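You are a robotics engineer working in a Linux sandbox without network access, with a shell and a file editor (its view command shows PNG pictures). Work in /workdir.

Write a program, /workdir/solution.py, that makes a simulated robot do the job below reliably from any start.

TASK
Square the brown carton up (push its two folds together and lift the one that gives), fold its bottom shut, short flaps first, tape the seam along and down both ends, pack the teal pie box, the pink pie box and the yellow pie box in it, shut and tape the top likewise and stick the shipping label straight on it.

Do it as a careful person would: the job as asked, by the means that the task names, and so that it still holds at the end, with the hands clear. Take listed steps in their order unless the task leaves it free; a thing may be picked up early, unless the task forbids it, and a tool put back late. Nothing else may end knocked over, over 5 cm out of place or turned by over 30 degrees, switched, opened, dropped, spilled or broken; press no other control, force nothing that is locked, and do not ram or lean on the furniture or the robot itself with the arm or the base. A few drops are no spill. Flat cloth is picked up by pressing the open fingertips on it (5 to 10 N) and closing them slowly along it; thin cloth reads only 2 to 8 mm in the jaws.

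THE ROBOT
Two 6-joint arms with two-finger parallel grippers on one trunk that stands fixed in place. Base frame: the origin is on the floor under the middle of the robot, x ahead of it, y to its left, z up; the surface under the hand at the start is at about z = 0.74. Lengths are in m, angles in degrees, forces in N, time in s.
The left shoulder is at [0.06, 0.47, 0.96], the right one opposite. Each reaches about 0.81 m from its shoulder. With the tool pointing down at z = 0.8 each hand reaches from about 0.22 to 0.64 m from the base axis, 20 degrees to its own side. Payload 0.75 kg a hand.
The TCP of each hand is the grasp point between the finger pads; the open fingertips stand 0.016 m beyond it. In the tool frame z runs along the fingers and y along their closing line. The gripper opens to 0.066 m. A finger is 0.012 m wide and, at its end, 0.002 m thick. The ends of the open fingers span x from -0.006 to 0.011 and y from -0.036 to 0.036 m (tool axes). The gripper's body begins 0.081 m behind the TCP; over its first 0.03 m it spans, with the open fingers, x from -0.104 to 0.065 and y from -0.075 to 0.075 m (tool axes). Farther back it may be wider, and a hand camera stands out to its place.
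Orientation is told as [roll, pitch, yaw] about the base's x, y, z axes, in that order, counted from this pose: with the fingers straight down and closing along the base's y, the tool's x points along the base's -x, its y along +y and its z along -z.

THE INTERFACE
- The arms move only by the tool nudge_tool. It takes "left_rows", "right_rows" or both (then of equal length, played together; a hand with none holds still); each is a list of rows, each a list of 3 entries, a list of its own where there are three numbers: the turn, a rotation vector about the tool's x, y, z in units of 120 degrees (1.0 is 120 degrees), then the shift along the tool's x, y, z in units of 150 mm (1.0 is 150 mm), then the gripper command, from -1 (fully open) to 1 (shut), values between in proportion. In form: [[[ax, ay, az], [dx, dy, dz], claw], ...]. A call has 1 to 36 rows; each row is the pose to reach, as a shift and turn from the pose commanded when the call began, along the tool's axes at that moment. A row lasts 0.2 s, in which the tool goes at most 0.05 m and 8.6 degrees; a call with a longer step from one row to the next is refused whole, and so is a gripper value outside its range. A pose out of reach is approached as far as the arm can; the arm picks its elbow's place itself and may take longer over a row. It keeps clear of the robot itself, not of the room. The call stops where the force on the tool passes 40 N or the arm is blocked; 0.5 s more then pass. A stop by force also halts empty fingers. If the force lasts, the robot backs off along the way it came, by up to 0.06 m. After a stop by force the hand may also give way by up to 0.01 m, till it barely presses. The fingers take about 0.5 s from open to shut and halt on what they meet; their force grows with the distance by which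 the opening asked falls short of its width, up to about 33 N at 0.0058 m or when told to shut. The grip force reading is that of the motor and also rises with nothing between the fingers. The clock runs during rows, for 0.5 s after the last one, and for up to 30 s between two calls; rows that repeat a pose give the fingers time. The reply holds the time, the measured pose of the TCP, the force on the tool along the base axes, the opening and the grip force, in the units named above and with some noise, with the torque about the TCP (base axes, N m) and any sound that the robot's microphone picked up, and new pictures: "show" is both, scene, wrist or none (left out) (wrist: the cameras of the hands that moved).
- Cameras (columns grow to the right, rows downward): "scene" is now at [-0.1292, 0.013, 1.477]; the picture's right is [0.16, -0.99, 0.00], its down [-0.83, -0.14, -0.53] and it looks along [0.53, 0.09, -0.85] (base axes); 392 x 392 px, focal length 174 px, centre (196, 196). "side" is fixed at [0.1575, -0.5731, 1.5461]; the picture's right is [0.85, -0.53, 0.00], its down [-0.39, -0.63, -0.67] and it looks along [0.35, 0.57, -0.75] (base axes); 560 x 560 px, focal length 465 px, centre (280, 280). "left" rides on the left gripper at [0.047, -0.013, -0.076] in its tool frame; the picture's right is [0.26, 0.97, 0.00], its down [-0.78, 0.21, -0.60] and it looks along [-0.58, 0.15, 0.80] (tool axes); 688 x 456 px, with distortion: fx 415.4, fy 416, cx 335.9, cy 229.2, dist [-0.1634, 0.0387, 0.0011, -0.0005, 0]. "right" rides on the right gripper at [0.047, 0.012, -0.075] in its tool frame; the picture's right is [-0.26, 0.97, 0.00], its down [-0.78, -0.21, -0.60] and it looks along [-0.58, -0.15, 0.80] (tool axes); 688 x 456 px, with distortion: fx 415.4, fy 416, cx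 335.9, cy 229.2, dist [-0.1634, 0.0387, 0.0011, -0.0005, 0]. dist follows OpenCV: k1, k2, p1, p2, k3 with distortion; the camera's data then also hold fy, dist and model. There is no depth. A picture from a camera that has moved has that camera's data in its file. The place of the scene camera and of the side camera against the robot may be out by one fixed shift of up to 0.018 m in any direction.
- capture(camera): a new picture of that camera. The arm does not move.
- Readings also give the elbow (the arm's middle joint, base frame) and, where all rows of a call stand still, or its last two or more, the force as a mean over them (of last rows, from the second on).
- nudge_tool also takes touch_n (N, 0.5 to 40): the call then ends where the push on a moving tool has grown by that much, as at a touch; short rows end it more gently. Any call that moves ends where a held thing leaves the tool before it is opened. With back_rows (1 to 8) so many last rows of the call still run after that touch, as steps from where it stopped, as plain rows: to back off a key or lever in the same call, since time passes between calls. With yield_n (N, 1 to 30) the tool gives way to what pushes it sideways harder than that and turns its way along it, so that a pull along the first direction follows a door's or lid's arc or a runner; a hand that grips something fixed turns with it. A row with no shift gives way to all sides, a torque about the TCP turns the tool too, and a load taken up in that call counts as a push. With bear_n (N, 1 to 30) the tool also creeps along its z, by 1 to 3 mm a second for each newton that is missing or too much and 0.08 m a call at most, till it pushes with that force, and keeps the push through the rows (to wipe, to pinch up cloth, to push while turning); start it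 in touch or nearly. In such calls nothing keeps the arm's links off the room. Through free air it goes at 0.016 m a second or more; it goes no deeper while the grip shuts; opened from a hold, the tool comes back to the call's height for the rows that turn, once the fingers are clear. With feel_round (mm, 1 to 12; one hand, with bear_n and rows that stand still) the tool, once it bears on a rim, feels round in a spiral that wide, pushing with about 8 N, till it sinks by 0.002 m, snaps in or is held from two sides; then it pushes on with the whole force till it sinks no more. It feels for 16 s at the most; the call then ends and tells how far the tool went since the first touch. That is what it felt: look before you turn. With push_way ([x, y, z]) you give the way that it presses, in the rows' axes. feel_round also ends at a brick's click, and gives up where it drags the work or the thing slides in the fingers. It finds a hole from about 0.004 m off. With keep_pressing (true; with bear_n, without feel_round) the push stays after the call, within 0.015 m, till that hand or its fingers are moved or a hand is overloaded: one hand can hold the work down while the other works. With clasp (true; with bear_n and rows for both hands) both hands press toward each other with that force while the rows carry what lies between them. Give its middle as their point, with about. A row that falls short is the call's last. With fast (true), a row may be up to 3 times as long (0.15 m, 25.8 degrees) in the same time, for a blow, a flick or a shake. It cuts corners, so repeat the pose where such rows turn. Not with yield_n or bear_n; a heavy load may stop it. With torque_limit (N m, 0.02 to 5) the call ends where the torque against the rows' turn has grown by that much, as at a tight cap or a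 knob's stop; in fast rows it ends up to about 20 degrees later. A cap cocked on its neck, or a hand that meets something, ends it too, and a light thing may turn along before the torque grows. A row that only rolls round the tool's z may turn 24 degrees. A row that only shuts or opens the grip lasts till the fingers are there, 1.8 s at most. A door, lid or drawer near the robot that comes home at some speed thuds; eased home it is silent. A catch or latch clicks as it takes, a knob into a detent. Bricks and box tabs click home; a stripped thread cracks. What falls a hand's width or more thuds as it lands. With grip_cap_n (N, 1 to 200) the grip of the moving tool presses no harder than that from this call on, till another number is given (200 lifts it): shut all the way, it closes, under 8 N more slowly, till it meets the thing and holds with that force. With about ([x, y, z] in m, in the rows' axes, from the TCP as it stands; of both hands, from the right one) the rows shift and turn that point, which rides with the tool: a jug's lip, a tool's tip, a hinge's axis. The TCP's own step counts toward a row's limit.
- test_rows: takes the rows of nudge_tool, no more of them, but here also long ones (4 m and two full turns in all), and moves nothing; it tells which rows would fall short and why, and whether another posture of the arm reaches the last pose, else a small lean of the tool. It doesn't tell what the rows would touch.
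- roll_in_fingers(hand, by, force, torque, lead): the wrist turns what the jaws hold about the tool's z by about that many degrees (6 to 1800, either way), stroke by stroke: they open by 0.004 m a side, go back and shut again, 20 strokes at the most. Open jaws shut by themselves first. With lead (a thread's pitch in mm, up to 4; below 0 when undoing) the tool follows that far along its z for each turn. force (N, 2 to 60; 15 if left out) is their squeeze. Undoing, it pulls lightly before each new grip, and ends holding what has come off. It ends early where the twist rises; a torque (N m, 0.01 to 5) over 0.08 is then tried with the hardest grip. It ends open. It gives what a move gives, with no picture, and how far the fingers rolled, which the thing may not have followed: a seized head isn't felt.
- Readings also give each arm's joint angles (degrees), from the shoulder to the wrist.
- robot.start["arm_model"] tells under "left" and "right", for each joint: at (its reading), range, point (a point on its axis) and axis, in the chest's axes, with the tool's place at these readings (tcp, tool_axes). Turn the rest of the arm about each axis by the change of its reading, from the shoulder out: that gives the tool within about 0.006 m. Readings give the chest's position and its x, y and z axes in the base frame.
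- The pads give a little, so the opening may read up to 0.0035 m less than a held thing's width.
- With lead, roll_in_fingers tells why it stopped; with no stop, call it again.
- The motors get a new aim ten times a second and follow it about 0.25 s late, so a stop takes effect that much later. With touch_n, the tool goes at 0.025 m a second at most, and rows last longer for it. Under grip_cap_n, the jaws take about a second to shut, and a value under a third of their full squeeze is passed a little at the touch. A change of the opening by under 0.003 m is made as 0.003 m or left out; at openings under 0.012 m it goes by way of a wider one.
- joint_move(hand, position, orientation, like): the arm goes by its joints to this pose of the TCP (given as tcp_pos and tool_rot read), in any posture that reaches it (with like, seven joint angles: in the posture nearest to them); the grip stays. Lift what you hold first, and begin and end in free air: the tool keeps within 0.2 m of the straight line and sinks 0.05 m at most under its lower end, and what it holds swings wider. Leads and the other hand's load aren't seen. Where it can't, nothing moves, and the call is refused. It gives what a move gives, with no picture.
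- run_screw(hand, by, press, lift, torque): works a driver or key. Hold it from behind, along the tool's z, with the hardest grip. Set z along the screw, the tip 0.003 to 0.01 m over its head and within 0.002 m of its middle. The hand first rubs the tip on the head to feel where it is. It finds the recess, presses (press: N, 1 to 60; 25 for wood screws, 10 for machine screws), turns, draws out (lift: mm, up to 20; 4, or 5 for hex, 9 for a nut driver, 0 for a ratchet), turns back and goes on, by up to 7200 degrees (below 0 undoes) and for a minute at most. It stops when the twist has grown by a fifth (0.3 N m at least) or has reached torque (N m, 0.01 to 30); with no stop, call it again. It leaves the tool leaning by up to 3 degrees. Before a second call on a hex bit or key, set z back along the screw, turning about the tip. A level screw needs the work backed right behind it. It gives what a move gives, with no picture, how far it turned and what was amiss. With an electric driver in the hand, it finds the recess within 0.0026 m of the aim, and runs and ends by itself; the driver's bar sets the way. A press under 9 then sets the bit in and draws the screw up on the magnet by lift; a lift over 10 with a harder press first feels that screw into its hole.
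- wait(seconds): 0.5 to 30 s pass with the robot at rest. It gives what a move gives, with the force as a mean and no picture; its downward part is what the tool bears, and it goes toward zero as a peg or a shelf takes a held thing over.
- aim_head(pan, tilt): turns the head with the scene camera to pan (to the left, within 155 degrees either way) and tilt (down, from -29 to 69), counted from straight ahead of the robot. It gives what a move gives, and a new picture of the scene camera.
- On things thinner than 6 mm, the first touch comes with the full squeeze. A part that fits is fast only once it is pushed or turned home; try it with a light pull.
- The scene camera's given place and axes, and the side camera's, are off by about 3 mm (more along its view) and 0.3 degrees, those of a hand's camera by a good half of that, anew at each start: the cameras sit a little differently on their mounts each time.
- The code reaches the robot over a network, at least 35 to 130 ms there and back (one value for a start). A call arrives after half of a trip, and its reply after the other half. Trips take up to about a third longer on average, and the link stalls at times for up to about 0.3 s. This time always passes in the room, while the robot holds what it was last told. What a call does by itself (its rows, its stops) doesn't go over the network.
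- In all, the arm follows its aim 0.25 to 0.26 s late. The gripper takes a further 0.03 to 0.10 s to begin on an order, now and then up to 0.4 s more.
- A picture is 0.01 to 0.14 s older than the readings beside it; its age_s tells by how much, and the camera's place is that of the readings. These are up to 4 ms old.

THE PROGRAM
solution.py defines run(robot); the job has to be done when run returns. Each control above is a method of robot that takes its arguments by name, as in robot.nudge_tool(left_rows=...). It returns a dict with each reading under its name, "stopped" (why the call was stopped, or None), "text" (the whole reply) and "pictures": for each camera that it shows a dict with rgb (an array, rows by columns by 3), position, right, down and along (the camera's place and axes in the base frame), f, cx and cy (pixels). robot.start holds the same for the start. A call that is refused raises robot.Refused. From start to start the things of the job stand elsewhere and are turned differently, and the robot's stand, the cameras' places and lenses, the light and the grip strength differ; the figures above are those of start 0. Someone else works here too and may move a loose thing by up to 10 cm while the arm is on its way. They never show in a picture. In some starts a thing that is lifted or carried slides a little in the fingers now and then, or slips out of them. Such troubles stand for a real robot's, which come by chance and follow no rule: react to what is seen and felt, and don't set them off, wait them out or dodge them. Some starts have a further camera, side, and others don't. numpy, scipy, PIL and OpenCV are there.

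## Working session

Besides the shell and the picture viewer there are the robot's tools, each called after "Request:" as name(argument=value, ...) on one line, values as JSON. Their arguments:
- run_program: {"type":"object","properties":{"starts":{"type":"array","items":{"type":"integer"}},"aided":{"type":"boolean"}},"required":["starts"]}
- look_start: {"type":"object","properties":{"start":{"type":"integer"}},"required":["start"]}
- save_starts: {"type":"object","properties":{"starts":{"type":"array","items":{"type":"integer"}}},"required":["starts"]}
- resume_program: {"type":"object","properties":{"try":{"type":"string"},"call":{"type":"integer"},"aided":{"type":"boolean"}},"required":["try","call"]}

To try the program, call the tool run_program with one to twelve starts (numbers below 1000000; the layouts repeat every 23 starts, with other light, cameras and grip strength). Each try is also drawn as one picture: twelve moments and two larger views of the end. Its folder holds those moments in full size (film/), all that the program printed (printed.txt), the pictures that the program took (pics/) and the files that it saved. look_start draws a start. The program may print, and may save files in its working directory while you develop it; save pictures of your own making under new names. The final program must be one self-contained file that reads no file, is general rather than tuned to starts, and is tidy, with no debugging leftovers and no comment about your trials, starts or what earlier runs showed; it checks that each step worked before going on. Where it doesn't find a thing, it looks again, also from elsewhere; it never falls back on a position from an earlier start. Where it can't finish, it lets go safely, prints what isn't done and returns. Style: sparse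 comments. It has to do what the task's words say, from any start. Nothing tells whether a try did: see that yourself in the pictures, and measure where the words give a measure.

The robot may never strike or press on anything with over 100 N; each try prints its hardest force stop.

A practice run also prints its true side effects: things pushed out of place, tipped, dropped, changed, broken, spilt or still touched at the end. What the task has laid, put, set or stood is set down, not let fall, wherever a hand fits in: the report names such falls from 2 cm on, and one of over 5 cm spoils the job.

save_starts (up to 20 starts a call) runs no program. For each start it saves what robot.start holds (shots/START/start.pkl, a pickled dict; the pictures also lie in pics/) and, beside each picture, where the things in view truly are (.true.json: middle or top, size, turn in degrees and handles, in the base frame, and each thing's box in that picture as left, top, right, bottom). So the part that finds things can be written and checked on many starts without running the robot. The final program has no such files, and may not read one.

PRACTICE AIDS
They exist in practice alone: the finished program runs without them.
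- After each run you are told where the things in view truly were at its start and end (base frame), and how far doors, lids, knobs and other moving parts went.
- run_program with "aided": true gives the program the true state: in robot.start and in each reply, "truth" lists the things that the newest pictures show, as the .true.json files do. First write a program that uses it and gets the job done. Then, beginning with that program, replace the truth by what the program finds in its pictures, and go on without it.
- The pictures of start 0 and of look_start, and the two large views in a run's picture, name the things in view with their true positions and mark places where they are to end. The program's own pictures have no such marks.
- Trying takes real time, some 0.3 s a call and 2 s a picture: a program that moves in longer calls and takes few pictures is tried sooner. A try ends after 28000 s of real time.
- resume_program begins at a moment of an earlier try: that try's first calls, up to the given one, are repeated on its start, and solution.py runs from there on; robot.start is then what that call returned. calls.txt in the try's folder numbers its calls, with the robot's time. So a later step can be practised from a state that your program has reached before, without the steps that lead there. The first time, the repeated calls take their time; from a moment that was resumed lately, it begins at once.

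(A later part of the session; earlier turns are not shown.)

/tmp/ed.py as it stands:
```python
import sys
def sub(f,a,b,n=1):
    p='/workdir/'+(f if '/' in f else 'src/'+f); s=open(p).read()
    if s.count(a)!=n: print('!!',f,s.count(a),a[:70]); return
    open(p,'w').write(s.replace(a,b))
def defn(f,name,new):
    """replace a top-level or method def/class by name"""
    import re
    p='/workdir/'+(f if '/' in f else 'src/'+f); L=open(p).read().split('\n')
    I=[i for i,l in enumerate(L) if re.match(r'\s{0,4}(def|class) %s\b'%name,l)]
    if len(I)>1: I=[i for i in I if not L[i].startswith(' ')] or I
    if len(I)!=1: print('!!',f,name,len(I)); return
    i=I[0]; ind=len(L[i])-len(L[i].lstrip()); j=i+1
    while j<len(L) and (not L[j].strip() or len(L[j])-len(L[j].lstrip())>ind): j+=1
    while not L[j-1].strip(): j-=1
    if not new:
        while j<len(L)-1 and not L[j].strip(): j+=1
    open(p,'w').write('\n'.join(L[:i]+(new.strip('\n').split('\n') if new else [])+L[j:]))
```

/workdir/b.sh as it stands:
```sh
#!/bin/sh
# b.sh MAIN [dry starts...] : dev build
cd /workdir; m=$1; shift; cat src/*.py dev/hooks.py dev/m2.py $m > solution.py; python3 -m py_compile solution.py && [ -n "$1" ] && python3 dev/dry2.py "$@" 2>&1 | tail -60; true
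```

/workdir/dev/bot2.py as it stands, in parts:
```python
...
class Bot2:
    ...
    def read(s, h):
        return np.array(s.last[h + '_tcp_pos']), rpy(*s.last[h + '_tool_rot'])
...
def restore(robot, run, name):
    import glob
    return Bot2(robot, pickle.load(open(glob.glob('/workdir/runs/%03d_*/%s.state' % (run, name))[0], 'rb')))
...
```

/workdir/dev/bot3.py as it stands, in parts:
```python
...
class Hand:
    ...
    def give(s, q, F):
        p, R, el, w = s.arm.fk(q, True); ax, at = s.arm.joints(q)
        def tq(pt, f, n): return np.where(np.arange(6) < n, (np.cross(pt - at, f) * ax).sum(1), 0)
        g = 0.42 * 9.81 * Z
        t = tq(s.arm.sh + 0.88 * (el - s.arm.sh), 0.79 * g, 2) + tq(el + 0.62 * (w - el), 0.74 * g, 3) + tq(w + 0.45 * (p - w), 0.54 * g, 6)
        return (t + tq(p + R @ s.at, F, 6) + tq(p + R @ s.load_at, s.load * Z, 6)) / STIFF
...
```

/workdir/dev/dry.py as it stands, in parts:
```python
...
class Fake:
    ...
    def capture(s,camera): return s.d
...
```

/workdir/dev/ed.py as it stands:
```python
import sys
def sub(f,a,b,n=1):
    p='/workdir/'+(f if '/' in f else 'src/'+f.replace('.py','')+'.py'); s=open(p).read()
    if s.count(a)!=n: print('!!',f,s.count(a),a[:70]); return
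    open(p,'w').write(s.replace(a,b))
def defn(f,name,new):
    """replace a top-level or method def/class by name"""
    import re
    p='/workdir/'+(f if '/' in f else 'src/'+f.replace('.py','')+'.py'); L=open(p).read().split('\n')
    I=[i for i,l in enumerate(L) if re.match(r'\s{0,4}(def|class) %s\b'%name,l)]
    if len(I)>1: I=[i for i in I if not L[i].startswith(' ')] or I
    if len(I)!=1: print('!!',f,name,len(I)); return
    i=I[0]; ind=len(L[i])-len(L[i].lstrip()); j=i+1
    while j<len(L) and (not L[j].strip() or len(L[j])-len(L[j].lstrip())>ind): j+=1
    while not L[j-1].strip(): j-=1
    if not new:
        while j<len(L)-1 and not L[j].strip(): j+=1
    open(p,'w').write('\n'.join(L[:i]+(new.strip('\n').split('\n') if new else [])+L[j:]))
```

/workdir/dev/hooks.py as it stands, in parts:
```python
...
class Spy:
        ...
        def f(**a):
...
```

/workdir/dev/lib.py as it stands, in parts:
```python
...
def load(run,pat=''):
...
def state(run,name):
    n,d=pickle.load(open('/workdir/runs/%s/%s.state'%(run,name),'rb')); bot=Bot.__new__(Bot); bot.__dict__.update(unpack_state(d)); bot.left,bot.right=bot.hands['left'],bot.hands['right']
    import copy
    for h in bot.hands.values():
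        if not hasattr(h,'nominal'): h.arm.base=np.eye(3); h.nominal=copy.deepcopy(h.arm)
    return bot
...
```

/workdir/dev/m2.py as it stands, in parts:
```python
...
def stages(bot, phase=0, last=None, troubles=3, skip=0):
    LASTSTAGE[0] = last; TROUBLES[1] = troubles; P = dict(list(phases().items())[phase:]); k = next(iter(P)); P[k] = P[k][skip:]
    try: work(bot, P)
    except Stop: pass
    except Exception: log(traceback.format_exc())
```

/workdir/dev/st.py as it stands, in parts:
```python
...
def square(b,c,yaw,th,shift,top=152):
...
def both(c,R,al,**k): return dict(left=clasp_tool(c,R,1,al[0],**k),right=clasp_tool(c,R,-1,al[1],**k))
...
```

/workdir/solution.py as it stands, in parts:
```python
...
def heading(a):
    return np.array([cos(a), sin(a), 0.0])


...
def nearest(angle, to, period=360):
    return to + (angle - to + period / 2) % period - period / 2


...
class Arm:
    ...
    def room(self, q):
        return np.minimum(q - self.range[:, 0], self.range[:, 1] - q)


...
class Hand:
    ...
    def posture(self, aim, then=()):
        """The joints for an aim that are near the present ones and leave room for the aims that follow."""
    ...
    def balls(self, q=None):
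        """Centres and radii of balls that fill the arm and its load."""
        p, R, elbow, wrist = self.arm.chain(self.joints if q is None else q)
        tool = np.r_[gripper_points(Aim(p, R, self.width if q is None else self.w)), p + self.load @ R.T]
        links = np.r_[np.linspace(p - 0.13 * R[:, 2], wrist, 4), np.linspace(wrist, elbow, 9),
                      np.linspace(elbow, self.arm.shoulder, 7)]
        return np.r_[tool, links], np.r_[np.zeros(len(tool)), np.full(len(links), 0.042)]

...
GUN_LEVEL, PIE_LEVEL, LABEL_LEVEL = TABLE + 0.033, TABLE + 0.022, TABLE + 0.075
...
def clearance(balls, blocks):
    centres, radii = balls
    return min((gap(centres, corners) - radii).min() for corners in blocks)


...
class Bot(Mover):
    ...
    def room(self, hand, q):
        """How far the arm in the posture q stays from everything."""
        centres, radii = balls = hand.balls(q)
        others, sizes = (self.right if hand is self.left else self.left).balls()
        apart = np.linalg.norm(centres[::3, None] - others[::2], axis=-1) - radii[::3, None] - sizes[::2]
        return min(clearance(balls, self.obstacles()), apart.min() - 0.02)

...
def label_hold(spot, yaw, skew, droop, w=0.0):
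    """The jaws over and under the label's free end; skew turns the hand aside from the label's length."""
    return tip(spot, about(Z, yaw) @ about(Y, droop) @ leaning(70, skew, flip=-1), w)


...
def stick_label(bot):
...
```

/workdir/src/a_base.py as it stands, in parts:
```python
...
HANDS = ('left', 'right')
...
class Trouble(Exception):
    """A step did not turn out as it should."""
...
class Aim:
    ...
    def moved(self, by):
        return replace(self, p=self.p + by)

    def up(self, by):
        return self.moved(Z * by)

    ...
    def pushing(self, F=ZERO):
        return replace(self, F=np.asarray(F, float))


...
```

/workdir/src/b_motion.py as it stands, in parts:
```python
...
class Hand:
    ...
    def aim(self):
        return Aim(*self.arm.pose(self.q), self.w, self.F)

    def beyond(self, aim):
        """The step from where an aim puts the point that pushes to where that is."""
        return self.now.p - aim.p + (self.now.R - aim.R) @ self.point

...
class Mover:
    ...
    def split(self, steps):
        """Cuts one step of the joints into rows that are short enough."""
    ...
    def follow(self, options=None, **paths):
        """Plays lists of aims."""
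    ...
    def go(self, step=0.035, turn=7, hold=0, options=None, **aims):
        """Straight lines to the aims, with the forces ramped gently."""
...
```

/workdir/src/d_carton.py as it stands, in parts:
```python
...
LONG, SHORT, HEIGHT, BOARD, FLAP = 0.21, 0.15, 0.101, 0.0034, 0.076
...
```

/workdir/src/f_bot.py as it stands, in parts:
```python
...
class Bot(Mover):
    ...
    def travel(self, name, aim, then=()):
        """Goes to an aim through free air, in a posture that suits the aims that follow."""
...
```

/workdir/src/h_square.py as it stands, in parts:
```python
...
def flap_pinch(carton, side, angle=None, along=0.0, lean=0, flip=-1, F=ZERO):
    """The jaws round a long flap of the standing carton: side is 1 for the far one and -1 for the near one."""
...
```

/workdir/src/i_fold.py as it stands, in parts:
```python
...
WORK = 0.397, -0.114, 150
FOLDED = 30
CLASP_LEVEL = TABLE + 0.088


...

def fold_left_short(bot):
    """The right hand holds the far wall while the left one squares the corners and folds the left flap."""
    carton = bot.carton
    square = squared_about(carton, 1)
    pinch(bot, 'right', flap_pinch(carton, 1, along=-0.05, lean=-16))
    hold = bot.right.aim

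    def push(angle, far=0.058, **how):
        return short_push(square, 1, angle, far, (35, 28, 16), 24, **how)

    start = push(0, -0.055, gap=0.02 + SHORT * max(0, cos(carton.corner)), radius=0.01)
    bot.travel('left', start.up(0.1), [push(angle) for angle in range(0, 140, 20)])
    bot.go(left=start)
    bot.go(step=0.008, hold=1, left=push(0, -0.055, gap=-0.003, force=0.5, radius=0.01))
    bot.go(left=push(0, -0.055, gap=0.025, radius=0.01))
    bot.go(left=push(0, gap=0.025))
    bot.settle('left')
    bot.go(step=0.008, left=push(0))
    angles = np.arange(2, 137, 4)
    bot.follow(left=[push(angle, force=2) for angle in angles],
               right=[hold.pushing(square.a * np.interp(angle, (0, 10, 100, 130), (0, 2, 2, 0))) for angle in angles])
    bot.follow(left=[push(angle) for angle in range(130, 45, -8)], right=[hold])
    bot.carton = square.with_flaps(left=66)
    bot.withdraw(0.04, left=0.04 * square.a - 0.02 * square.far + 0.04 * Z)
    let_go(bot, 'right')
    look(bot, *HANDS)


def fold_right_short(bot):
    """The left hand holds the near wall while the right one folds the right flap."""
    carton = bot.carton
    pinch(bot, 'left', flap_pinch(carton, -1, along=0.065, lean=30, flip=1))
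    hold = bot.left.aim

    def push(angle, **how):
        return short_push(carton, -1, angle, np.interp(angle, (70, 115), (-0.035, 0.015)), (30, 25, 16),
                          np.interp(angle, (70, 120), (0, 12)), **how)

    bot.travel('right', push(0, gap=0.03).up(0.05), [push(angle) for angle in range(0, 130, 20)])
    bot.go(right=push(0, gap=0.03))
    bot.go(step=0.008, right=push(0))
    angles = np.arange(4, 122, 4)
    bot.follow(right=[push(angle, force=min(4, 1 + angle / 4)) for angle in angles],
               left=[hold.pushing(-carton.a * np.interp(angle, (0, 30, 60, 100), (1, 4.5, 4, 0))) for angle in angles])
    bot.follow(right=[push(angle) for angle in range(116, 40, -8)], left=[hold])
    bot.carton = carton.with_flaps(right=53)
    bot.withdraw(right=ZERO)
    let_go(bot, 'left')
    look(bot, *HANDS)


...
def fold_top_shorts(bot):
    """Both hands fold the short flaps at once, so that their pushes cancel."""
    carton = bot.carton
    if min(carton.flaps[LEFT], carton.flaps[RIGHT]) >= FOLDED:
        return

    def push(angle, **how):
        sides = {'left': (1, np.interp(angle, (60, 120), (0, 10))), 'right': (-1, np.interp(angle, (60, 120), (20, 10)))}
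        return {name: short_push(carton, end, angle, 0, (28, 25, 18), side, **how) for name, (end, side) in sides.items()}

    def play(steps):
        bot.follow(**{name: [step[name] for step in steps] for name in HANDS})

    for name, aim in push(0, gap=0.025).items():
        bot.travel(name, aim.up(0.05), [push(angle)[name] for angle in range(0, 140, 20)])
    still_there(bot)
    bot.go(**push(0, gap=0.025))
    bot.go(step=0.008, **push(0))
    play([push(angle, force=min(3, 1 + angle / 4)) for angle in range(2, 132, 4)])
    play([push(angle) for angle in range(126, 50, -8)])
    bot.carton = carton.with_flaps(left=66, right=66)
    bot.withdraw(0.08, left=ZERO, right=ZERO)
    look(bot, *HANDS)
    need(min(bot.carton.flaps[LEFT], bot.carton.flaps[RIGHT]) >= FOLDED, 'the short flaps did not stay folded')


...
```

```bash
cd /workdir && export OMP_NUM_THREADS=1 && cat > /tmp/e3.py <<'EOF'
exec(open('/workdir/dev/ed.py').read())
sub('i_fold','''FOLDED = 30
''','''FOLDED = 30
SPLAY = -3  # a long flap that is held leans out, clear of the short flaps' edges
''')
sub('i_fold','''def fold_left_short(bot):''','''def crease(bot, aims, angles):
    """Plays both hands' aims(angle) that fold a short flap, but backs off half way if the flap does not give."""
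    def play(part):
        bot.follow(**dict(zip(HANDS, zip(*map(aims, part)))))

    play(angles[angles < 60])
    if (bot.left.beyond(bot.left.aim) - bot.right.beyond(bot.right.aim)) @ bot.carton.a > 0.025:
        play(angles[angles < 60][::-1])
        raise Trouble('a short flap is caught')
    play(angles[angles >= 60])


def fold_left_short(bot):''')
sub('i_fold',"flap_pinch(carton, 1, along=-0.05, lean=-16)","flap_pinch(carton, 1, SPLAY, -0.05, -16)")
sub('i_fold',"flap_pinch(carton, -1, along=0.065, lean=30, flip=1)","flap_pinch(carton, -1, SPLAY, 0.065, 30, flip=1)")
sub('i_fold','''    angles = np.arange(2, 137, 4)
    bot.follow(left=[push(angle, force=2) for angle in angles],
               right=[hold.pushing(square.a * np.interp(angle, (0, 10, 100, 130), (0, 2, 2, 0))) for angle in angles])
''','''    crease(bot, both, np.arange(2, 137, 4))
''')
sub('i_fold','''    start = push(0, -0.055, gap=0.02 + SHORT''','''    def both(angle):
        return push(angle, force=2), hold.pushing(square.a * np.interp(angle, (0, 10, 100, 130), (0, 2, 2, 0)))

    start = push(0, -0.055, gap=0.02 + SHORT''')
sub('i_fold','''    angles = np.arange(4, 122, 4)
    bot.follow(right=[push(angle, force=min(4, 1 + angle / 4)) for angle in angles],
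               left=[hold.pushing(-carton.a * np.interp(angle, (0, 30, 60, 100), (1, 4.5, 4, 0))) for angle in angles])
''','''    crease(bot, both, np.arange(4, 122, 4))
''')
sub('i_fold','''    bot.travel('right', push(0, gap=0.03).up(0.05)''','''    def both(angle):
        return (hold.pushing(-carton.a * np.interp(angle, (0, 30, 60, 100), (1, 4.5, 4, 0))),
                push(angle, force=min(4, 1 + angle / 4)))

    bot.travel('right', push(0, gap=0.03).up(0.05)''')
sub('i_fold','''    def play(steps):
        bot.follow(**{name: [step[name] for step in steps] for name in HANDS})

''','')
sub('i_fold','''    play([push(angle, force=min(3, 1 + angle / 4)) for angle in range(2, 132, 4)])
    play([push(angle) for angle in range(126, 50, -8)])
''','''    crease(bot, lambda angle: push(angle, force=min(3, 1 + angle / 4)).values(), np.arange(2, 132, 4))
    bot.follow(**{name: [push(angle)[name] for angle in range(126, 50, -8)] for name in HANDS})
''')
EOF
python3 /tmp/e3.py
cat > dev/j.py <<'EOF'
def tru(bot, what):
    T = {}
    for c in ('scene',): T.update({t['name'][13:]: t for t in bot.robot.capture(camera=c)['truth']})
    print(what, 'lag %.0f %.0f' % tuple(1e3 * s * h.beyond(h.aim) @ bot.carton.a for s, h in ((1, bot.left), (-1, bot.right))), *['%s %s z%.0f' % (n[:5], T[n]['now'], T[n]['centre'][2] * 1e3) for n in ('back bottom flap', 'front bottom flap', 'left bottom flap', 'right bottom flap', 'left wall') if n in T])
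def crease(bot, aims, angles):
    def play(part): bot.follow(**dict(zip(HANDS, zip(*map(aims, part)))))
    tru(bot, 'splay %d before' % SPLAY); play(angles[angles < 60]); tru(bot, '   half')
    if (bot.left.beyond(bot.left.aim) - bot.right.beyond(bot.right.aim)) @ bot.carton.a > 0.025:
        play(angles[angles < 60][::-1]); tru(bot, '   backed')
        raise Trouble('a short flap is caught')
    play(angles[angles >= 60]); tru(bot, '   end')
def vary(f, L):
    def g(bot):
        global SPLAY; SPLAY = L.pop(0) if L else -3; f(bot)
    return g
fold_left_short = vary(fold_left_short, [8]); fold_right_short = vary(fold_right_short, [7, 5])
def run(robot): stages(restore(Spy(robot), '101_start3', 'turn_over'), 1, 'bottom_shorts', 6, 2)
EOF
./b.sh dev/j.py
```

```text
(no output)
```

Request:
resume_program(try="101_start3", call=157, aided=true)

```text
start 3: the program ran to its end; ended at 484 s after 184 calls; force stops 0; side effects: none; picture: runs/106_start3/film.png
truly, at the start (base frame, m): brown carton middle [0.476, -0.087, 0.742], turned -95.0 degrees; pie box middle [0.41, 0.128, 0.762], turned -12.0 degrees; brown carton inside top [0.432, -0.083, 0.818], turned -95.0 degrees; pie box middle [0.426, 0.206, 0.762], turned -12.0 degrees; pie box middle [0.443, 0.284, 0.762], turned -12.0 degrees; shipping label middle [0.652, 0.129, 0.815], turned -71.0 degrees; brown carton left bottom flap middle [0.394, -0.05, 0.748], turned to 0.0 degrees (shut 90.0, open 0.0); brown carton front bottom flap middle [0.388, -0.08, 0.742], turned to 0.0 degrees (shut 90.0, open 0.0); brown carton left wall middle [0.479, -0.057, 0.748], turned to 2.0 degrees (shut 90.0, open 0.0); brown carton back bottom flap middle [0.375, -0.229, 0.751],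 turned to 0.0 degrees (shut 90.0, open 0.0); brown carton right bottom flap middle [0.377, -0.259, 0.744], turned to -0.0 degrees (shut 90.0, open 0.0); brown carton back wall middle [0.464, -0.236, 0.751], turned to 178.0 degrees (shut 90.0, open 0.0); brown carton left top flap middle [0.563, -0.064, 0.748], turned to 0.0 degrees (shut 90.0, open 0.0); brown carton front top flap middle [0.565, -0.094, 0.742], turned to 0.0 degrees (shut 90.0, open 0.0); order tray middle [0.426, 0.206, 0.745], turned -102.0 degrees; brown carton right wall middle [0.461, -0.266, 0.744], turned to 2.0 degrees (shut 90.0, open 0.0)
truly, at the end (base frame, m): brown carton middle [0.33, -0.12, 0.866], turned -89.0 degrees; pie box middle [0.41, 0.128, 0.762], turned -12.0 degrees; brown carton inside top [0.407, -0.119, 0.911], turned -89.0 degrees; pie box middle [0.426, 0.206, 0.762], turned -12.0 degrees; pie box middle [0.443, 0.284, 0.762], turned -12.0 degrees; shipping label middle [0.652, 0.129, 0.815], turned -71.0 degrees; brown carton right bottom flap middle [0.41, -0.2, 0.936], turned to 53.8 degrees (shut 90.0, open 0.0); brown carton left bottom flap middle [0.403, -0.051, 0.93], turned to 63.9 degrees (shut 90.0, open 0.0); brown carton front bottom flap middle [0.328, -0.12, 0.955], turned to -2.4 degrees (shut 90.0, open 0.0); brown carton back bottom flap middle [0.484, -0.127, 0.955], turned to -1.3 degrees (shut 90.0, open 0.0); brown carton left wall middle [0.404, -0.017, 0.866], turned to 86.2 degrees (shut 90.0, open 0.0); brown carton right wall middle [0.409, -0.23, 0.866], turned to 86.2 degrees (shut 90.0, open 0.0); brown carton back wall middle [0.483, -0.127, 0.866], turned to 93.8 degrees (shut 90.0, open 0.0); brown carton left top flap middle [0.404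, -0.018, 0.782], turned to 1.4 degrees (shut 90.0, open 0.0); brown carton right top flap middle [0.409, -0.23, 0.782], turned to 0.0 degrees (shut 90.0, open 0.0); brown carton front top flap middle [0.331, -0.12, 0.778], turned to 1.3 degrees (shut 90.0, open 0.0)
truly, parts that move: brown carton left bottom flap turns from 90 (shut) to 0 (open) degrees: 0 at the start, 0 to 125.7 on the way, 63.9 at the end; brown carton front bottom flap turns from 90 (shut) to 0 (open) degrees: 0 at the start, -4.4 to 6 on the way, -2.4 at the end; brown carton left wall turns from 90 (shut) to 0 (open) degrees: 2 at the start, 2 to 124.9 on the way, 86.2 at the end; brown carton back bottom flap turns from 90 (shut) to 0 (open) degrees: 0 at the start, -6.8 to 6.2 on the way, -1.3 at the end; brown carton right bottom flap turns from 90 (shut) to 0 (open) degrees: -0 at the start, -0.5 to 104.7 on the way, 53.8 at the end; brown carton back wall turns from 90 (shut) to 0 (open) degrees: 178 at the start, 55.1 to 178 on the way, 93.8 at the end; brown carton left top flap turns from 90 (shut) to 0 (open) degrees: 0 at the start, 0 to 1.4 on the way, 1.4 at the end; brown carton front top flap turns from 90 (shut) to 0 (open) degrees: 0 at the start, -2.6 to 1.3 on the way, 1.3 at the end
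splay 8 before lag 1 -0 back  6.1 z955 front 0.0 z955 left  -0.0 z951 right 1.1 z951 left  88.8 z867
   half lag 31 15 back  5.9 z955 front 0.0 z955 left  1.4 z951 right 1.1 z951 left  99.8 z866
   backed lag -5 -0 back  6.1 z955 front 0.0 z955 left  1.5 z951 right 1.1 z951 left  98.1 z866
Trouble: a short flap is caught.
splay -3 before lag 0 -0 back  -2.0 z955 front -0.4 z956 left  1.5 z952 right 1.1 z952 left  82.0 z867
   half lag 4 4 back  -5.5 z955 front -0.4 z955 left  38.7 z943 right 1.1 z951 left  100.3 z866
   end lag -4 -7 back  -2.6 z955 front -0.4 z955 left  125.7 z891 right 1.1 z951 left  87.0 z866
splay 7 before lag -1 1 back  -1.3 z955 front 4.4 z957 left  68.0 z928 right 1.1 z952 left  88.9 z867
   half lag 7 36 back  -4.0 z955 front 4.6 z955 left  64.7 z930 right 2.1 z951 left  94.3 z866
   backed lag -4 -1 back  -2.7 z967 front 6.0 z967 left  64.5 z932 right 2.0 z978 left  93.8 z865
Trouble: a short flap is caught.
splay 5 before lag -2 1 back  -1.3 z955 front 3.0 z956 left  64.4 z930 right 0.2 z952 left  88.5 z867
   half lag 2 38 back  -6.8 z955 front 2.9 z955 left  64.3 z930 right 2.2 z951 left  95.5 z866
   backed lag -6 1 back  -3.1 z966 front 4.4 z965 left  63.9 z932 right 2.1 z973 left  94.0 z865
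Trouble: a short flap is caught.
splay -3 before lag -1 1 back  -1.3 z956 front -2.1 z955 left  63.9 z930 right 0.1 z952 left  86.3 z867
   half lag -8 -2 back  -1.3 z956 front -2.5 z956 left  63.9 z931 right 58.6 z933 left  93.1 z867
   end lag -2 -11 back  -1.3 z955 front -4.4 z955 left  63.9 z930 right 104.7 z904 left  87.3 z866
```

```bash
cd /workdir && export OMP_NUM_THREADS=1 && cat > /tmp/e4.py <<'EOF'
exec(open('/workdir/dev/ed.py').read())
sub('i_fold','SPLAY = -3','SPLAY = -2')
sub('i_fold','''    if (bot.left.beyond(bot.left.aim) - bot.right.beyond(bot.right.aim)) @ bot.carton.a > 0.025:
        play(angles[angles < 60][::-1])
''','''    lags = {name: hand.beyond(hand.aim) for name, hand in bot.hands.items()}
    if (lags['left'] - lags['right']) @ bot.carton.a > 0.025:
        bot.go(step=0.01, **{name: hand.aim.pushing().moved(1.5 * lags[name]) for name, hand in bot.hands.items()})
''')
EOF
python3 /tmp/e4.py; cat src/l_label.py; python3 - <<'EOF'
import cv2,numpy as np
d='saved/119_pics/'
I=[]
for n in '700_left 710_scene 711_right 737_left 738_right 765_right'.split():
    im=cv2.imread(d+n+'.png'); im=cv2.resize(im,(600,400)) if 'scene' not in n else cv2.resize(im[130:250,100:280],(600,400)); cv2.putText(im,n,(3,16),0,.6,(0,255,255),2); I.append(im)
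cv2.imwrite('/tmp/m.png',np.vstack([np.hstack(I[:3]),np.hstack(I[3:])]))
EOF
```

```text
# ---------------------------------------------------------------- the label

LABEL_OFF = 0.035


def label_hold(spot, yaw, skew, droop, w=0.0):
    """The jaws over and under the label's free end; skew turns the hand aside from the label's length."""
    return tip(spot, about(Z, yaw) @ about(Y, droop) @ leaning(70, skew, flip=-1), w)


def take_label(bot):
    """Lifts the label off its feeder by its free end; returns the skew of the hold."""
    find_label(bot)
    hand, yaw = bot.left, bot.label[2]

    def taking(skew, into, height=0.0, w=0.0):
        return label_hold(np.r_[bot.label[:2], LABEL_LEVEL + height] + heading(yaw) * into, yaw, skew, 0, w)

    def merit(skew):
        postures = [hand.posture(taking(skew, into)) for into in (-0.04, 0.014)]
        free = min(clearance(hand.balls(q), bot.carton.parts()) for q in postures)
        return min(hand.arm.room(postures[1]).min(), 0.12) + 10 * min(free, 0.015)

    skew = max((0, -8, 8, -16, -24), key=merit)
    at = partial(taking, skew)
    bot.travel('left', at(-0.04, 0.06, 0.03), [at(0), label_hold(bot.carton.top, bot.carton.yaw + 180, skew, 8)])
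    bot.go(left=at(-0.03, 0, 0.03))
    bot.go(step=0.01, left=at(0.014, 0, 0.03))
    bot.settle('left')
    bot.grip('left', 0, 3, grip_cap_n=200)
    bot.follow(left=sweep_of(at, [(0.014, 0), (0.016, 0.015), (0.014, 0.04), (0.005, 0.08), (-0.05, 0.15)], 0.008))
    return skew


def press_label(bot, along, far, force=4):
    """Lifts two fingertips and presses them on the label; wiping would drag the carton."""
    def fingers(height, down=0.0):
        return tip(bot.carton.at(along, far, height), leaning(35, bot.carton.yaw, True), 0.04, -down * Z)

    if bot.right.F.any():
        bot.go(right=bot.right.aim.pushing().up(0.018))
    else:
        bot.travel('right', fingers(0.05))
    bot.go(right=fingers(0.018))
    bot.touch(right=fingers(0.004, force))


def lay_label(bot, skew):
    """Lays the label along the far flap, hanging end first, and lets go once that end is pressed on."""
    def laying(along, height, w=0.0):
        return label_hold(bot.carton.at(along, LABEL_OFF, height), bot.carton.yaw + 180, skew, 8, w)

    aside = bot.left.aim
    bot.left.carry(0, box((-0.038, 0.038), (-0.035, 0.035), (0, 0.115)))
    for _ in range(3):
        with suppress(Trouble):
            look(bot, 'right')
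            bot.travel('left', laying(0.03, 0.12))
            still_there(bot)
            break
        bot.travel('left', aside)
    else:
        raise Trouble('the label could not be brought over the carton')
    bot.left.carry()
    keys = [(0.022, 0.09), (0.024, 0.068), (0.034, 0.045), (0.041, 0.025), (0.043, 0.009)]
    bot.go(left=laying(*keys[0]))
    bot.settle('left')
    bot.follow(left=sweep_of(laying, keys, 0.006))
    press_label(bot, -0.04, LABEL_OFF)
    press_label(bot, -0.015, LABEL_OFF, 6)
    bot.go(hold=1, left=laying(0.043, 0.011, 0.006))
    bot.go(step=0.008, left=laying(0.085, 0.012, 0.006))
    bot.go(left=laying(0.15, 0.08, 0.03))
    bot.withdraw(0.04, right=0.02 * Z)


def label_on_top(bot):
    """The label's middle (along, far) and its turn on the carton, or None."""
    views = look(bot, *HANDS)
    carton = bot.carton
    ahead = int(carton.yaw) - 180
    kind = Kind(lambda values: label_parts((*values, carton.top[2] + BOARD / 2)), PAPER, range(ahead - 30, ahead + 31, 10))
    place = find(views[1], kind, carton.top, 0.11)
    if place is None:
        return None
    middle = np.r_[place[:2], 0] + heading(place[2]) * LABEL_LENGTH / 2 - carton.top
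    return middle @ carton.a, middle @ carton.far, nearest(place[2] - carton.yaw, 0, 180)


def stick_label(bot):
    place = label_on_top(bot)
    if place is None:
        lay_label(bot, take_label(bot))
        place = label_on_top(bot)
    need(place is not None, 'the label is not on the carton')
    bot.travel('left', AWAY['left'])
    for along in np.linspace(-0.047, 0.047, 6):
        press_label(bot, place[0] + along, min(place[1], 0.045))
    bot.withdraw(0.04, right=0.02 * Z)
    place = label_on_top(bot)
    need(place is not None and abs(place[2]) < 8, 'the label is not straight')
```

View /tmp/m.png

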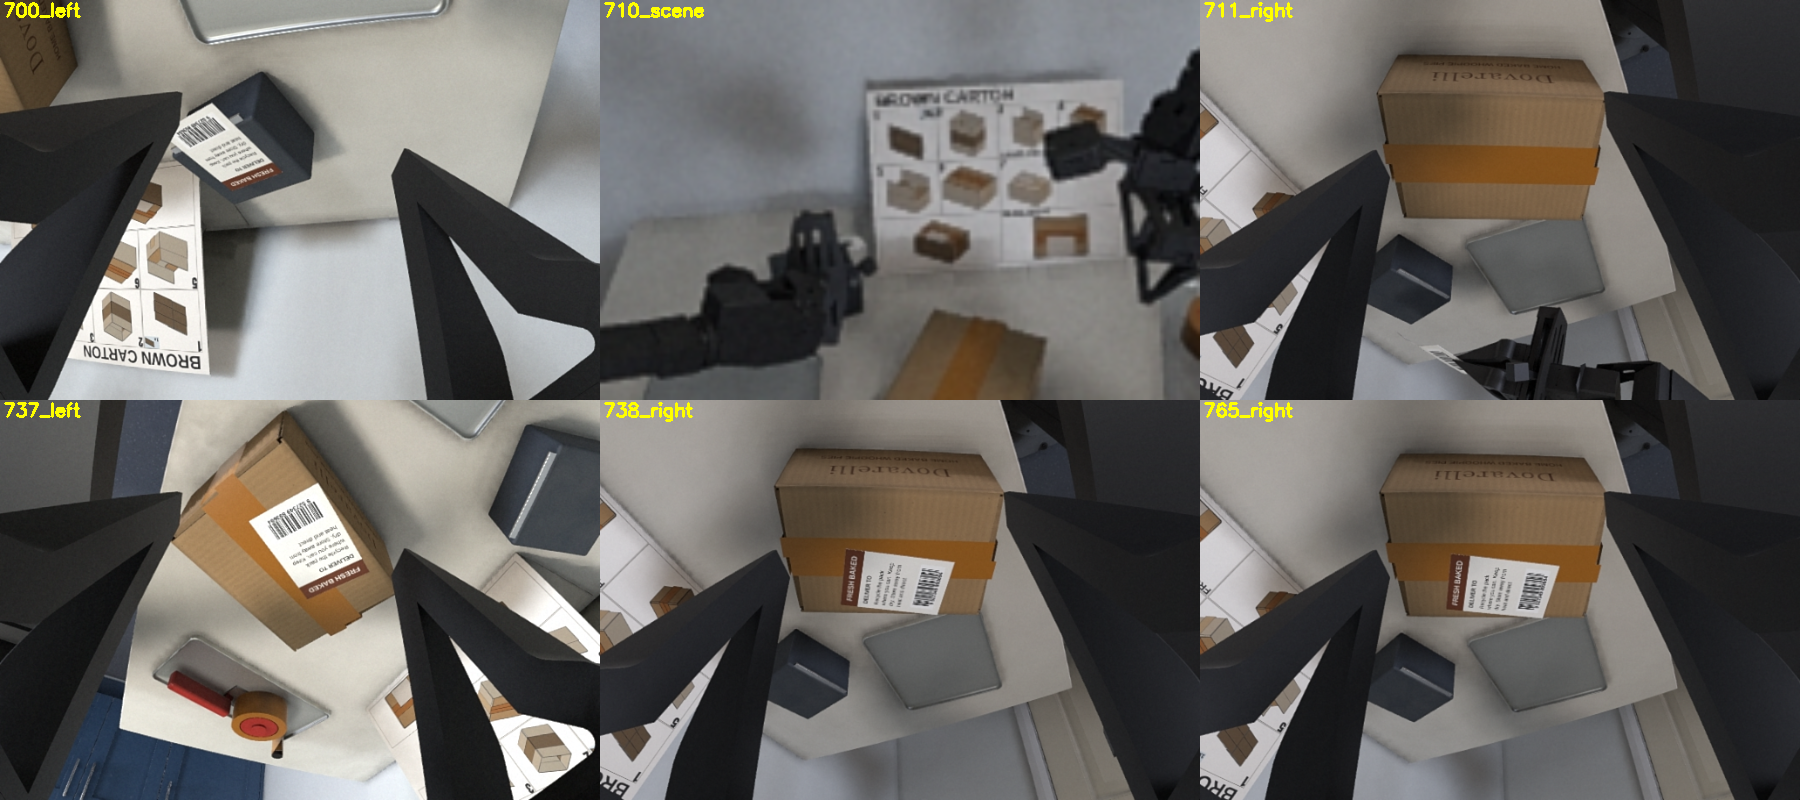

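```bash
cd /workdir && sed -n '662,705p' runs/103_start119/calls.txt | sed 's/ s nudge_tool//' | tr '\n' ';'; cat > dev/probe.py <<'EOF'
import numpy as np
from scipy.spatial.transform import Rotation as Ro
def run(robot):
    s=robot.start
    for h in ('left',):
        R=Ro.from_euler('xyz',s[h+'_tool_rot'],degrees=True).as_matrix()@np.diag([-1.,1,-1])
        print(h,s[h+'_tcp_pos'],'z bearing %.1f'%np.degrees(np.arctan2(R[1,2],R[0,2])),R[:,0].round(3),s[h+'_width'],s[h+'_grasp_force'])
    T={}
    for c in ('scene','left','right','side'):
        try: T.update({t['name']:t for t in robot.capture(camera=c)['truth']})
        except Exception as e: pass
    for n,t in T.items():
        if 'label' in n: print(n[-18:],t.get('centre'),t.get('yaw'),t.get('tilt'))
EOF
cp dev/probe.py solution.py; sed -n '/^def label_on_feeder/,$p' src/e_things.py
```

```text
def label_on_feeder(view, middle):
    """Searches for a white field with a red band at its end and the dark feeder at its sides."""
    spots = np.r_[middle, LABEL_LEVEL] + grid(-0.22, 0.1, -0.2, 0.2, 0.005)

    def cover(mask, yaw, lengths, widths):
        steps = np.array([(a, b, 0) for a in lengths for b in widths]) @ np.array(level(yaw))
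        return np.mean([sample(mask, view.pixel(spots + step)) for step in steps], axis=0)

    white, red, dark = np.float32([evidence(view, WHITE) > 0, view.share(BROWN) > 0.04, view.light < 1.5])
    across = np.linspace(-0.033, 0.033, 6)
    scores = np.array([cover(white, yaw, np.linspace(0.005, 0.09, 5), across) * cover(red, yaw, (0.1, 0.109), across)
                       * cover(dark, yaw, np.linspace(0.035, 0.11, 5), (-0.047, 0.047)) for yaw in LABEL.yaws])
    k, i, j = np.nonzero(scores >= 0.9 * scores.max())
    return confirm(view, LABEL, (*spots[i, j, :2].mean(0), np.take(LABEL.yaws, k).mean())) if scores.max() > 0.75 else None


def table_edge(view):
    """Where the table begins, ahead of the robot."""
    points = grid(0.15, 0.42, -0.55, 0.3, 0.004) + Z * TABLE
    pixels = view.pixel(points)
    plain = (abs(sample(view.share(BROWN), pixels)) < 0.05) & (sample(view.light, pixels) > 1.9)
    rows = plain.mean(1)
    steps = [rows[i:i + 4].min() - rows[i - 4:i].min() for i in range(4, len(rows) - 4)]
    return points[4 + int(np.argmax(steps)), 0, 0]
```

Request:
resume_program(try="103_start119", call=668, aided=true)

```text
start 119: the program ran to its end; ended at 1129 s after 4 calls; force stops 0; side effects: none; picture: runs/107_start119/film.png
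truly, at the start (base frame, m): brown carton middle [0.461, -0.075, 0.742], turned -87.0 degrees; pie box middle [0.454, 0.265, 0.762], turned 175.0 degrees; brown carton inside top [0.417, -0.078, 0.818], turned -87.0 degrees; pie box middle [0.447, 0.185, 0.762], turned 175.0 degrees; pie box middle [0.441, 0.106, 0.762], turned 175.0 degrees; shipping label middle [0.625, 0.059, 0.815], turned -72.0 degrees; brown carton left bottom flap middle [0.375, -0.05, 0.748], turned to 0.0 degrees (shut 90.0, open 0.0); brown carton front bottom flap middle [0.373, -0.081, 0.742], turned to 0.0 degrees (shut 90.0, open 0.0); order tray middle [0.447, 0.185, 0.745], turned 85.0 degrees; brown carton left wall middle [0.459, -0.045, 0.748], turned to 2.0 degrees (shut 90.0, open 0.0); brown carton back bottom flap middle [0.381, -0.23, 0.751], turned to 0.0 degrees (shut 90.0, open 0.0); brown carton right bottom flap middle [0.387, -0.26, 0.744], turned to -0.0 degrees (shut 90.0, open 0.0); brown carton back wall middle [0.47, -0.225, 0.751], turned to 178.0 degrees (shut 90.0, open 0.0); brown carton left top flap middle [0.544, -0.04, 0.748], turned to 0.0 degrees (shut 90.0, open 0.0); brown carton front top flap middle [0.55, -0.07, 0.742], turned to 0.0 degrees (shut 90.0, open 0.0); brown carton right wall middle [0.472, -0.255, 0.744], turned to 2.0 degrees (shut 90.0, open 0.0)
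truly, at the end (base frame, m): brown carton middle [0.359, -0.189, 0.792], turned 151.0 degrees; shipping label middle [0.625, 0.059, 0.815], turned -72.0 degrees; label feeder middle [0.65, 0.067, 0.777], turned -72.0 degrees; brown carton back wall middle [0.427, -0.051, 0.792], turned to 92.6 degrees (shut 90.0, open 0.0); order tray middle [0.447, 0.185, 0.745], turned 85.0 degrees; brown carton back top flap middle [0.409, -0.084, 0.843], turned to 90.3 degrees (shut 90.0, open 0.0); brown carton left top flap middle [0.452, -0.154, 0.839], turned to 90.0 degrees (shut 90.0, open 0.0); brown carton left wall middle [0.486, -0.171, 0.792], turned to 87.4 degrees (shut 90.0, open 0.0); brown carton front top flap middle [0.377, -0.155, 0.843], turned to 90.2 degrees (shut 90.0, open 0.0); brown carton right top flap middle [0.333, -0.085, 0.839], turned to 90.0 degrees (shut 90.0, open 0.0); brown carton front bottom flap middle [0.377, -0.155, 0.742], turned to 90.0 degrees (shut 90.0, open 0.0); brown carton right wall middle [0.299, -0.068, 0.792], turned to 87.4 degrees (shut 90.0, open 0.0); leaflet middle [0.794, -0.24, 0.873], turned -90.0 degrees; red tape gun middle [0.459, -0.516, 0.773], turned -22.0 degrees; tool tray middle [0.457, -0.507, 0.745], turned -110.0 degrees
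truly, parts that move: brown carton left bottom flap turns from 90 (shut) to 0 (open) degrees: 0 at the start, 0 to 126.2 on the way, 89.7 at the end; brown carton front bottom flap turns from 90 (shut) to 0 (open) degrees: 0 at the start, -0.9 to 90.3 on the way, 90 at the end; brown carton left wall turns from 90 (shut) to 0 (open) degrees: 2 at the start, 2 to 127 on the way, 87.4 at the end; brown carton back bottom flap turns from 90 (shut) to 0 (open) degrees: 0 at the start, -1.6 to 90.3 on the way, 90 at the end; brown carton right bottom flap turns from 90 (shut) to 0 (open) degrees: -0 at the start, -0.3 to 107.8 on the way, 89.7 at the end; brown carton back wall turns from 90 (shut) to 0 (open) degrees: 178 at the start, 53 to 178 on the way, 92.6 at the end; brown carton left top flap turns from 90 (shut) to 0 (open) degrees: 0 at the start, 0 to 128.1 on the way, 90 at the end; brown carton front top flap turns from 90 (shut) to 0 (open) degrees: 0 at the start, -50.5 to 90.3 on the way, 90.2 at the end
left [0.5659, 0.0563, 0.8241] z bearing -4.7 [-0.099 -0.994 -0.051] 0.0301 0.0
shipping label [0.625, 0.059, 0.815] -72.0 0
label feeder [0.65, 0.067, 0.777] -72.0 0
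```

Request:
resume_program(try="103_start119", call=679, aided=true)

```text
start 119: the program ran to its end; ended at 1144 s after 4 calls; force stops 0; side effects: order label is still touched; picture: runs/108_start119/film.png
truly, at the start (base frame, m): brown carton middle [0.461, -0.075, 0.742], turned -87.0 degrees; pie box middle [0.454, 0.265, 0.762], turned 175.0 degrees; brown carton inside top [0.417, -0.078, 0.818], turned -87.0 degrees; pie box middle [0.447, 0.185, 0.762], turned 175.0 degrees; pie box middle [0.441, 0.106, 0.762], turned 175.0 degrees; shipping label middle [0.625, 0.059, 0.815], turned -72.0 degrees; brown carton left bottom flap middle [0.375, -0.05, 0.748], turned to 0.0 degrees (shut 90.0, open 0.0); brown carton front bottom flap middle [0.373, -0.081, 0.742], turned to 0.0 degrees (shut 90.0, open 0.0); order tray middle [0.447, 0.185, 0.745], turned 85.0 degrees; brown carton left wall middle [0.459, -0.045, 0.748], turned to 2.0 degrees (shut 90.0, open 0.0); brown carton back bottom flap middle [0.381, -0.23, 0.751], turned to 0.0 degrees (shut 90.0, open 0.0); brown carton right bottom flap middle [0.387, -0.26, 0.744], turned to -0.0 degrees (shut 90.0, open 0.0); brown carton back wall middle [0.47, -0.225, 0.751], turned to 178.0 degrees (shut 90.0, open 0.0); brown carton left top flap middle [0.544, -0.04, 0.748], turned to 0.0 degrees (shut 90.0, open 0.0); brown carton front top flap middle [0.55, -0.07, 0.742], turned to 0.0 degrees (shut 90.0, open 0.0); brown carton right wall middle [0.472, -0.255, 0.744], turned to 2.0 degrees (shut 90.0, open 0.0)
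truly, at the end (base frame, m): brown carton middle [0.359, -0.189, 0.792], turned 151.0 degrees; shipping label middle [0.418, -0.091, 0.907], turned -125.0 degrees; brown carton back top flap middle [0.409, -0.084, 0.843], turned to 90.3 degrees (shut 90.0, open 0.0); brown carton right top flap middle [0.333, -0.085, 0.839], turned to 90.0 degrees (shut 90.0, open 0.0); brown carton front top flap middle [0.377, -0.155, 0.843], turned to 90.2 degrees (shut 90.0, open 0.0); brown carton left top flap middle [0.452, -0.154, 0.839], turned to 90.0 degrees (shut 90.0, open 0.0); brown carton back wall middle [0.427, -0.051, 0.792], turned to 92.6 degrees (shut 90.0, open 0.0); brown carton right wall middle [0.299, -0.068, 0.792], turned to 87.4 degrees (shut 90.0, open 0.0); brown carton left wall middle [0.486, -0.171, 0.792], turned to 87.4 degrees (shut 90.0, open 0.0); brown carton front bottom flap middle [0.377, -0.155, 0.742], turned to 90.0 degrees (shut 90.0, open 0.0); order tray middle [0.447, 0.185, 0.745], turned 85.0 degrees; label feeder middle [0.65, 0.067, 0.777], turned -72.0 degrees; red tape gun middle [0.459, -0.516, 0.773], turned -22.0 degrees; tool tray middle [0.457, -0.507, 0.745], turned -110.0 degrees
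truly, parts that move: brown carton left bottom flap turns from 90 (shut) to 0 (open) degrees: 0 at the start, 0 to 0 on the way, 0 at the end; brown carton front bottom flap turns from 90 (shut) to 0 (open) degrees: 0 at the start, 0 to 90 on the way, 90 at the end; brown carton left wall turns from 90 (shut) to 0 (open) degrees: 2 at the start, 2 to 87.4 on the way, 87.4 at the end; brown carton back bottom flap turns from 90 (shut) to 0 (open) degrees: 0 at the start, 0 to 0 on the way, 0 at the end; brown carton right bottom flap turns from 90 (shut) to 0 (open) degrees: -0 at the start, -0 to -0 on the way, -0 at the end; brown carton back wall turns from 90 (shut) to 0 (open) degrees: 178 at the start, 92.6 to 178 on the way, 92.6 at the end; brown carton left top flap turns from 90 (shut) to 0 (open) degrees: 0 at the start, 0 to 90 on the way, 90 at the end; brown carton front top flap turns from 90 (shut) to 0 (open) degrees: 0 at the start, 0 to 90.2 on the way, 90.2 at the end
left [0.381, -0.062, 0.9455] z bearing -52.8 [-0.795 -0.606  0.005] 0.0 32.9
shipping label [0.418, -0.091, 0.907] -125.0 40
label feeder [0.65, 0.067, 0.777] -72.0 0
```

```bash
cd /workdir && export OMP_NUM_THREADS=1 && cp keep/v102.py solution.py; cat > dev/skew.py <<'EOF'
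exec(open('/workdir/dev/lib.py').read())
for f in sorted(glob.glob('/workdir/runs/*/stick_label.state')):
    run=f.split('/')[-2]
    try: bot=state(run,'stick_label')
    except Exception as e: print(run,'x'); continue
    hand,yaw=bot.left,bot.label[2]
    def taking(skew, into, height=0.0, w=0.0): return label_hold(np.r_[bot.label[:2], LABEL_LEVEL + height] + heading(yaw) * into, yaw, skew, 0, w)
    def parts(skew):
        postures = [hand.posture(taking(skew, into)) for into in (-0.04, 0.014)]
        return hand.arm.room(postures[1]).min(), min(clearance(hand.balls(q), bot.carton.parts()) for q in postures)
    try: P={s:parts(s) for s in (0,-8,8,-16,-24)}
    except Exception as e: continue
    skew=max(P,key=lambda s:min(P[s][0],.12)+10*min(P[s][1],.015))
    T={}
    for g in sorted(glob.glob('/workdir/runs/%s/v/*stick_label*'%run))[-3:]:
        t=pickle.load(open(g,'rb'))['truth']; T.update({x['name']:x for x in t})
    if 'shipping label' not in T or 'brown carton' not in T: continue
    fe=T.get('label feeder',{}).get('yaw',np.nan)
    print(run,'yaw %.0f seen err %.1f skew %d err %.0f'%(yaw,yaw-90-fe,skew,nearest(T['shipping label']['yaw']-T['brown carton']['yaw']-90,0,180)),' '.join('%d:%.2f/%.0f'%(s,P[s][0],P[s][1]*1e3) for s in P) if skew else '')
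EOF
python3 dev/skew.py; python3 - <<'EOF'
import cv2,numpy as np,glob
I=[]
for r in ('107','108'):
  for c in ('left','right','scene'):
    f=sorted(glob.glob('runs/%s_start119/pics/*_%s.png'%(r,c)),key=lambda f:int(f.split('/')[-1].split('_')[0]))[-1]
    im=cv2.imread(f); im=cv2.resize(im,(600,400)) if c!='scene' else cv2.resize(im[140:280,90:300],(600,400)); I.append(im)
cv2.imwrite('/tmp/m.png',np.vstack([np.hstack(I[:3]),np.hstack(I[3:])]))
EOF
```

```text
Traceback (most recent call last):
  File "/workdir/dev/skew.py", line 16, in <module>
    t=pickle.load(open(g,'rb'))['truth']; T.update({x['name']:x for x in t})
                                                    ~^^^^^^^^
TypeError: string indices must be integers, not 'str'
```

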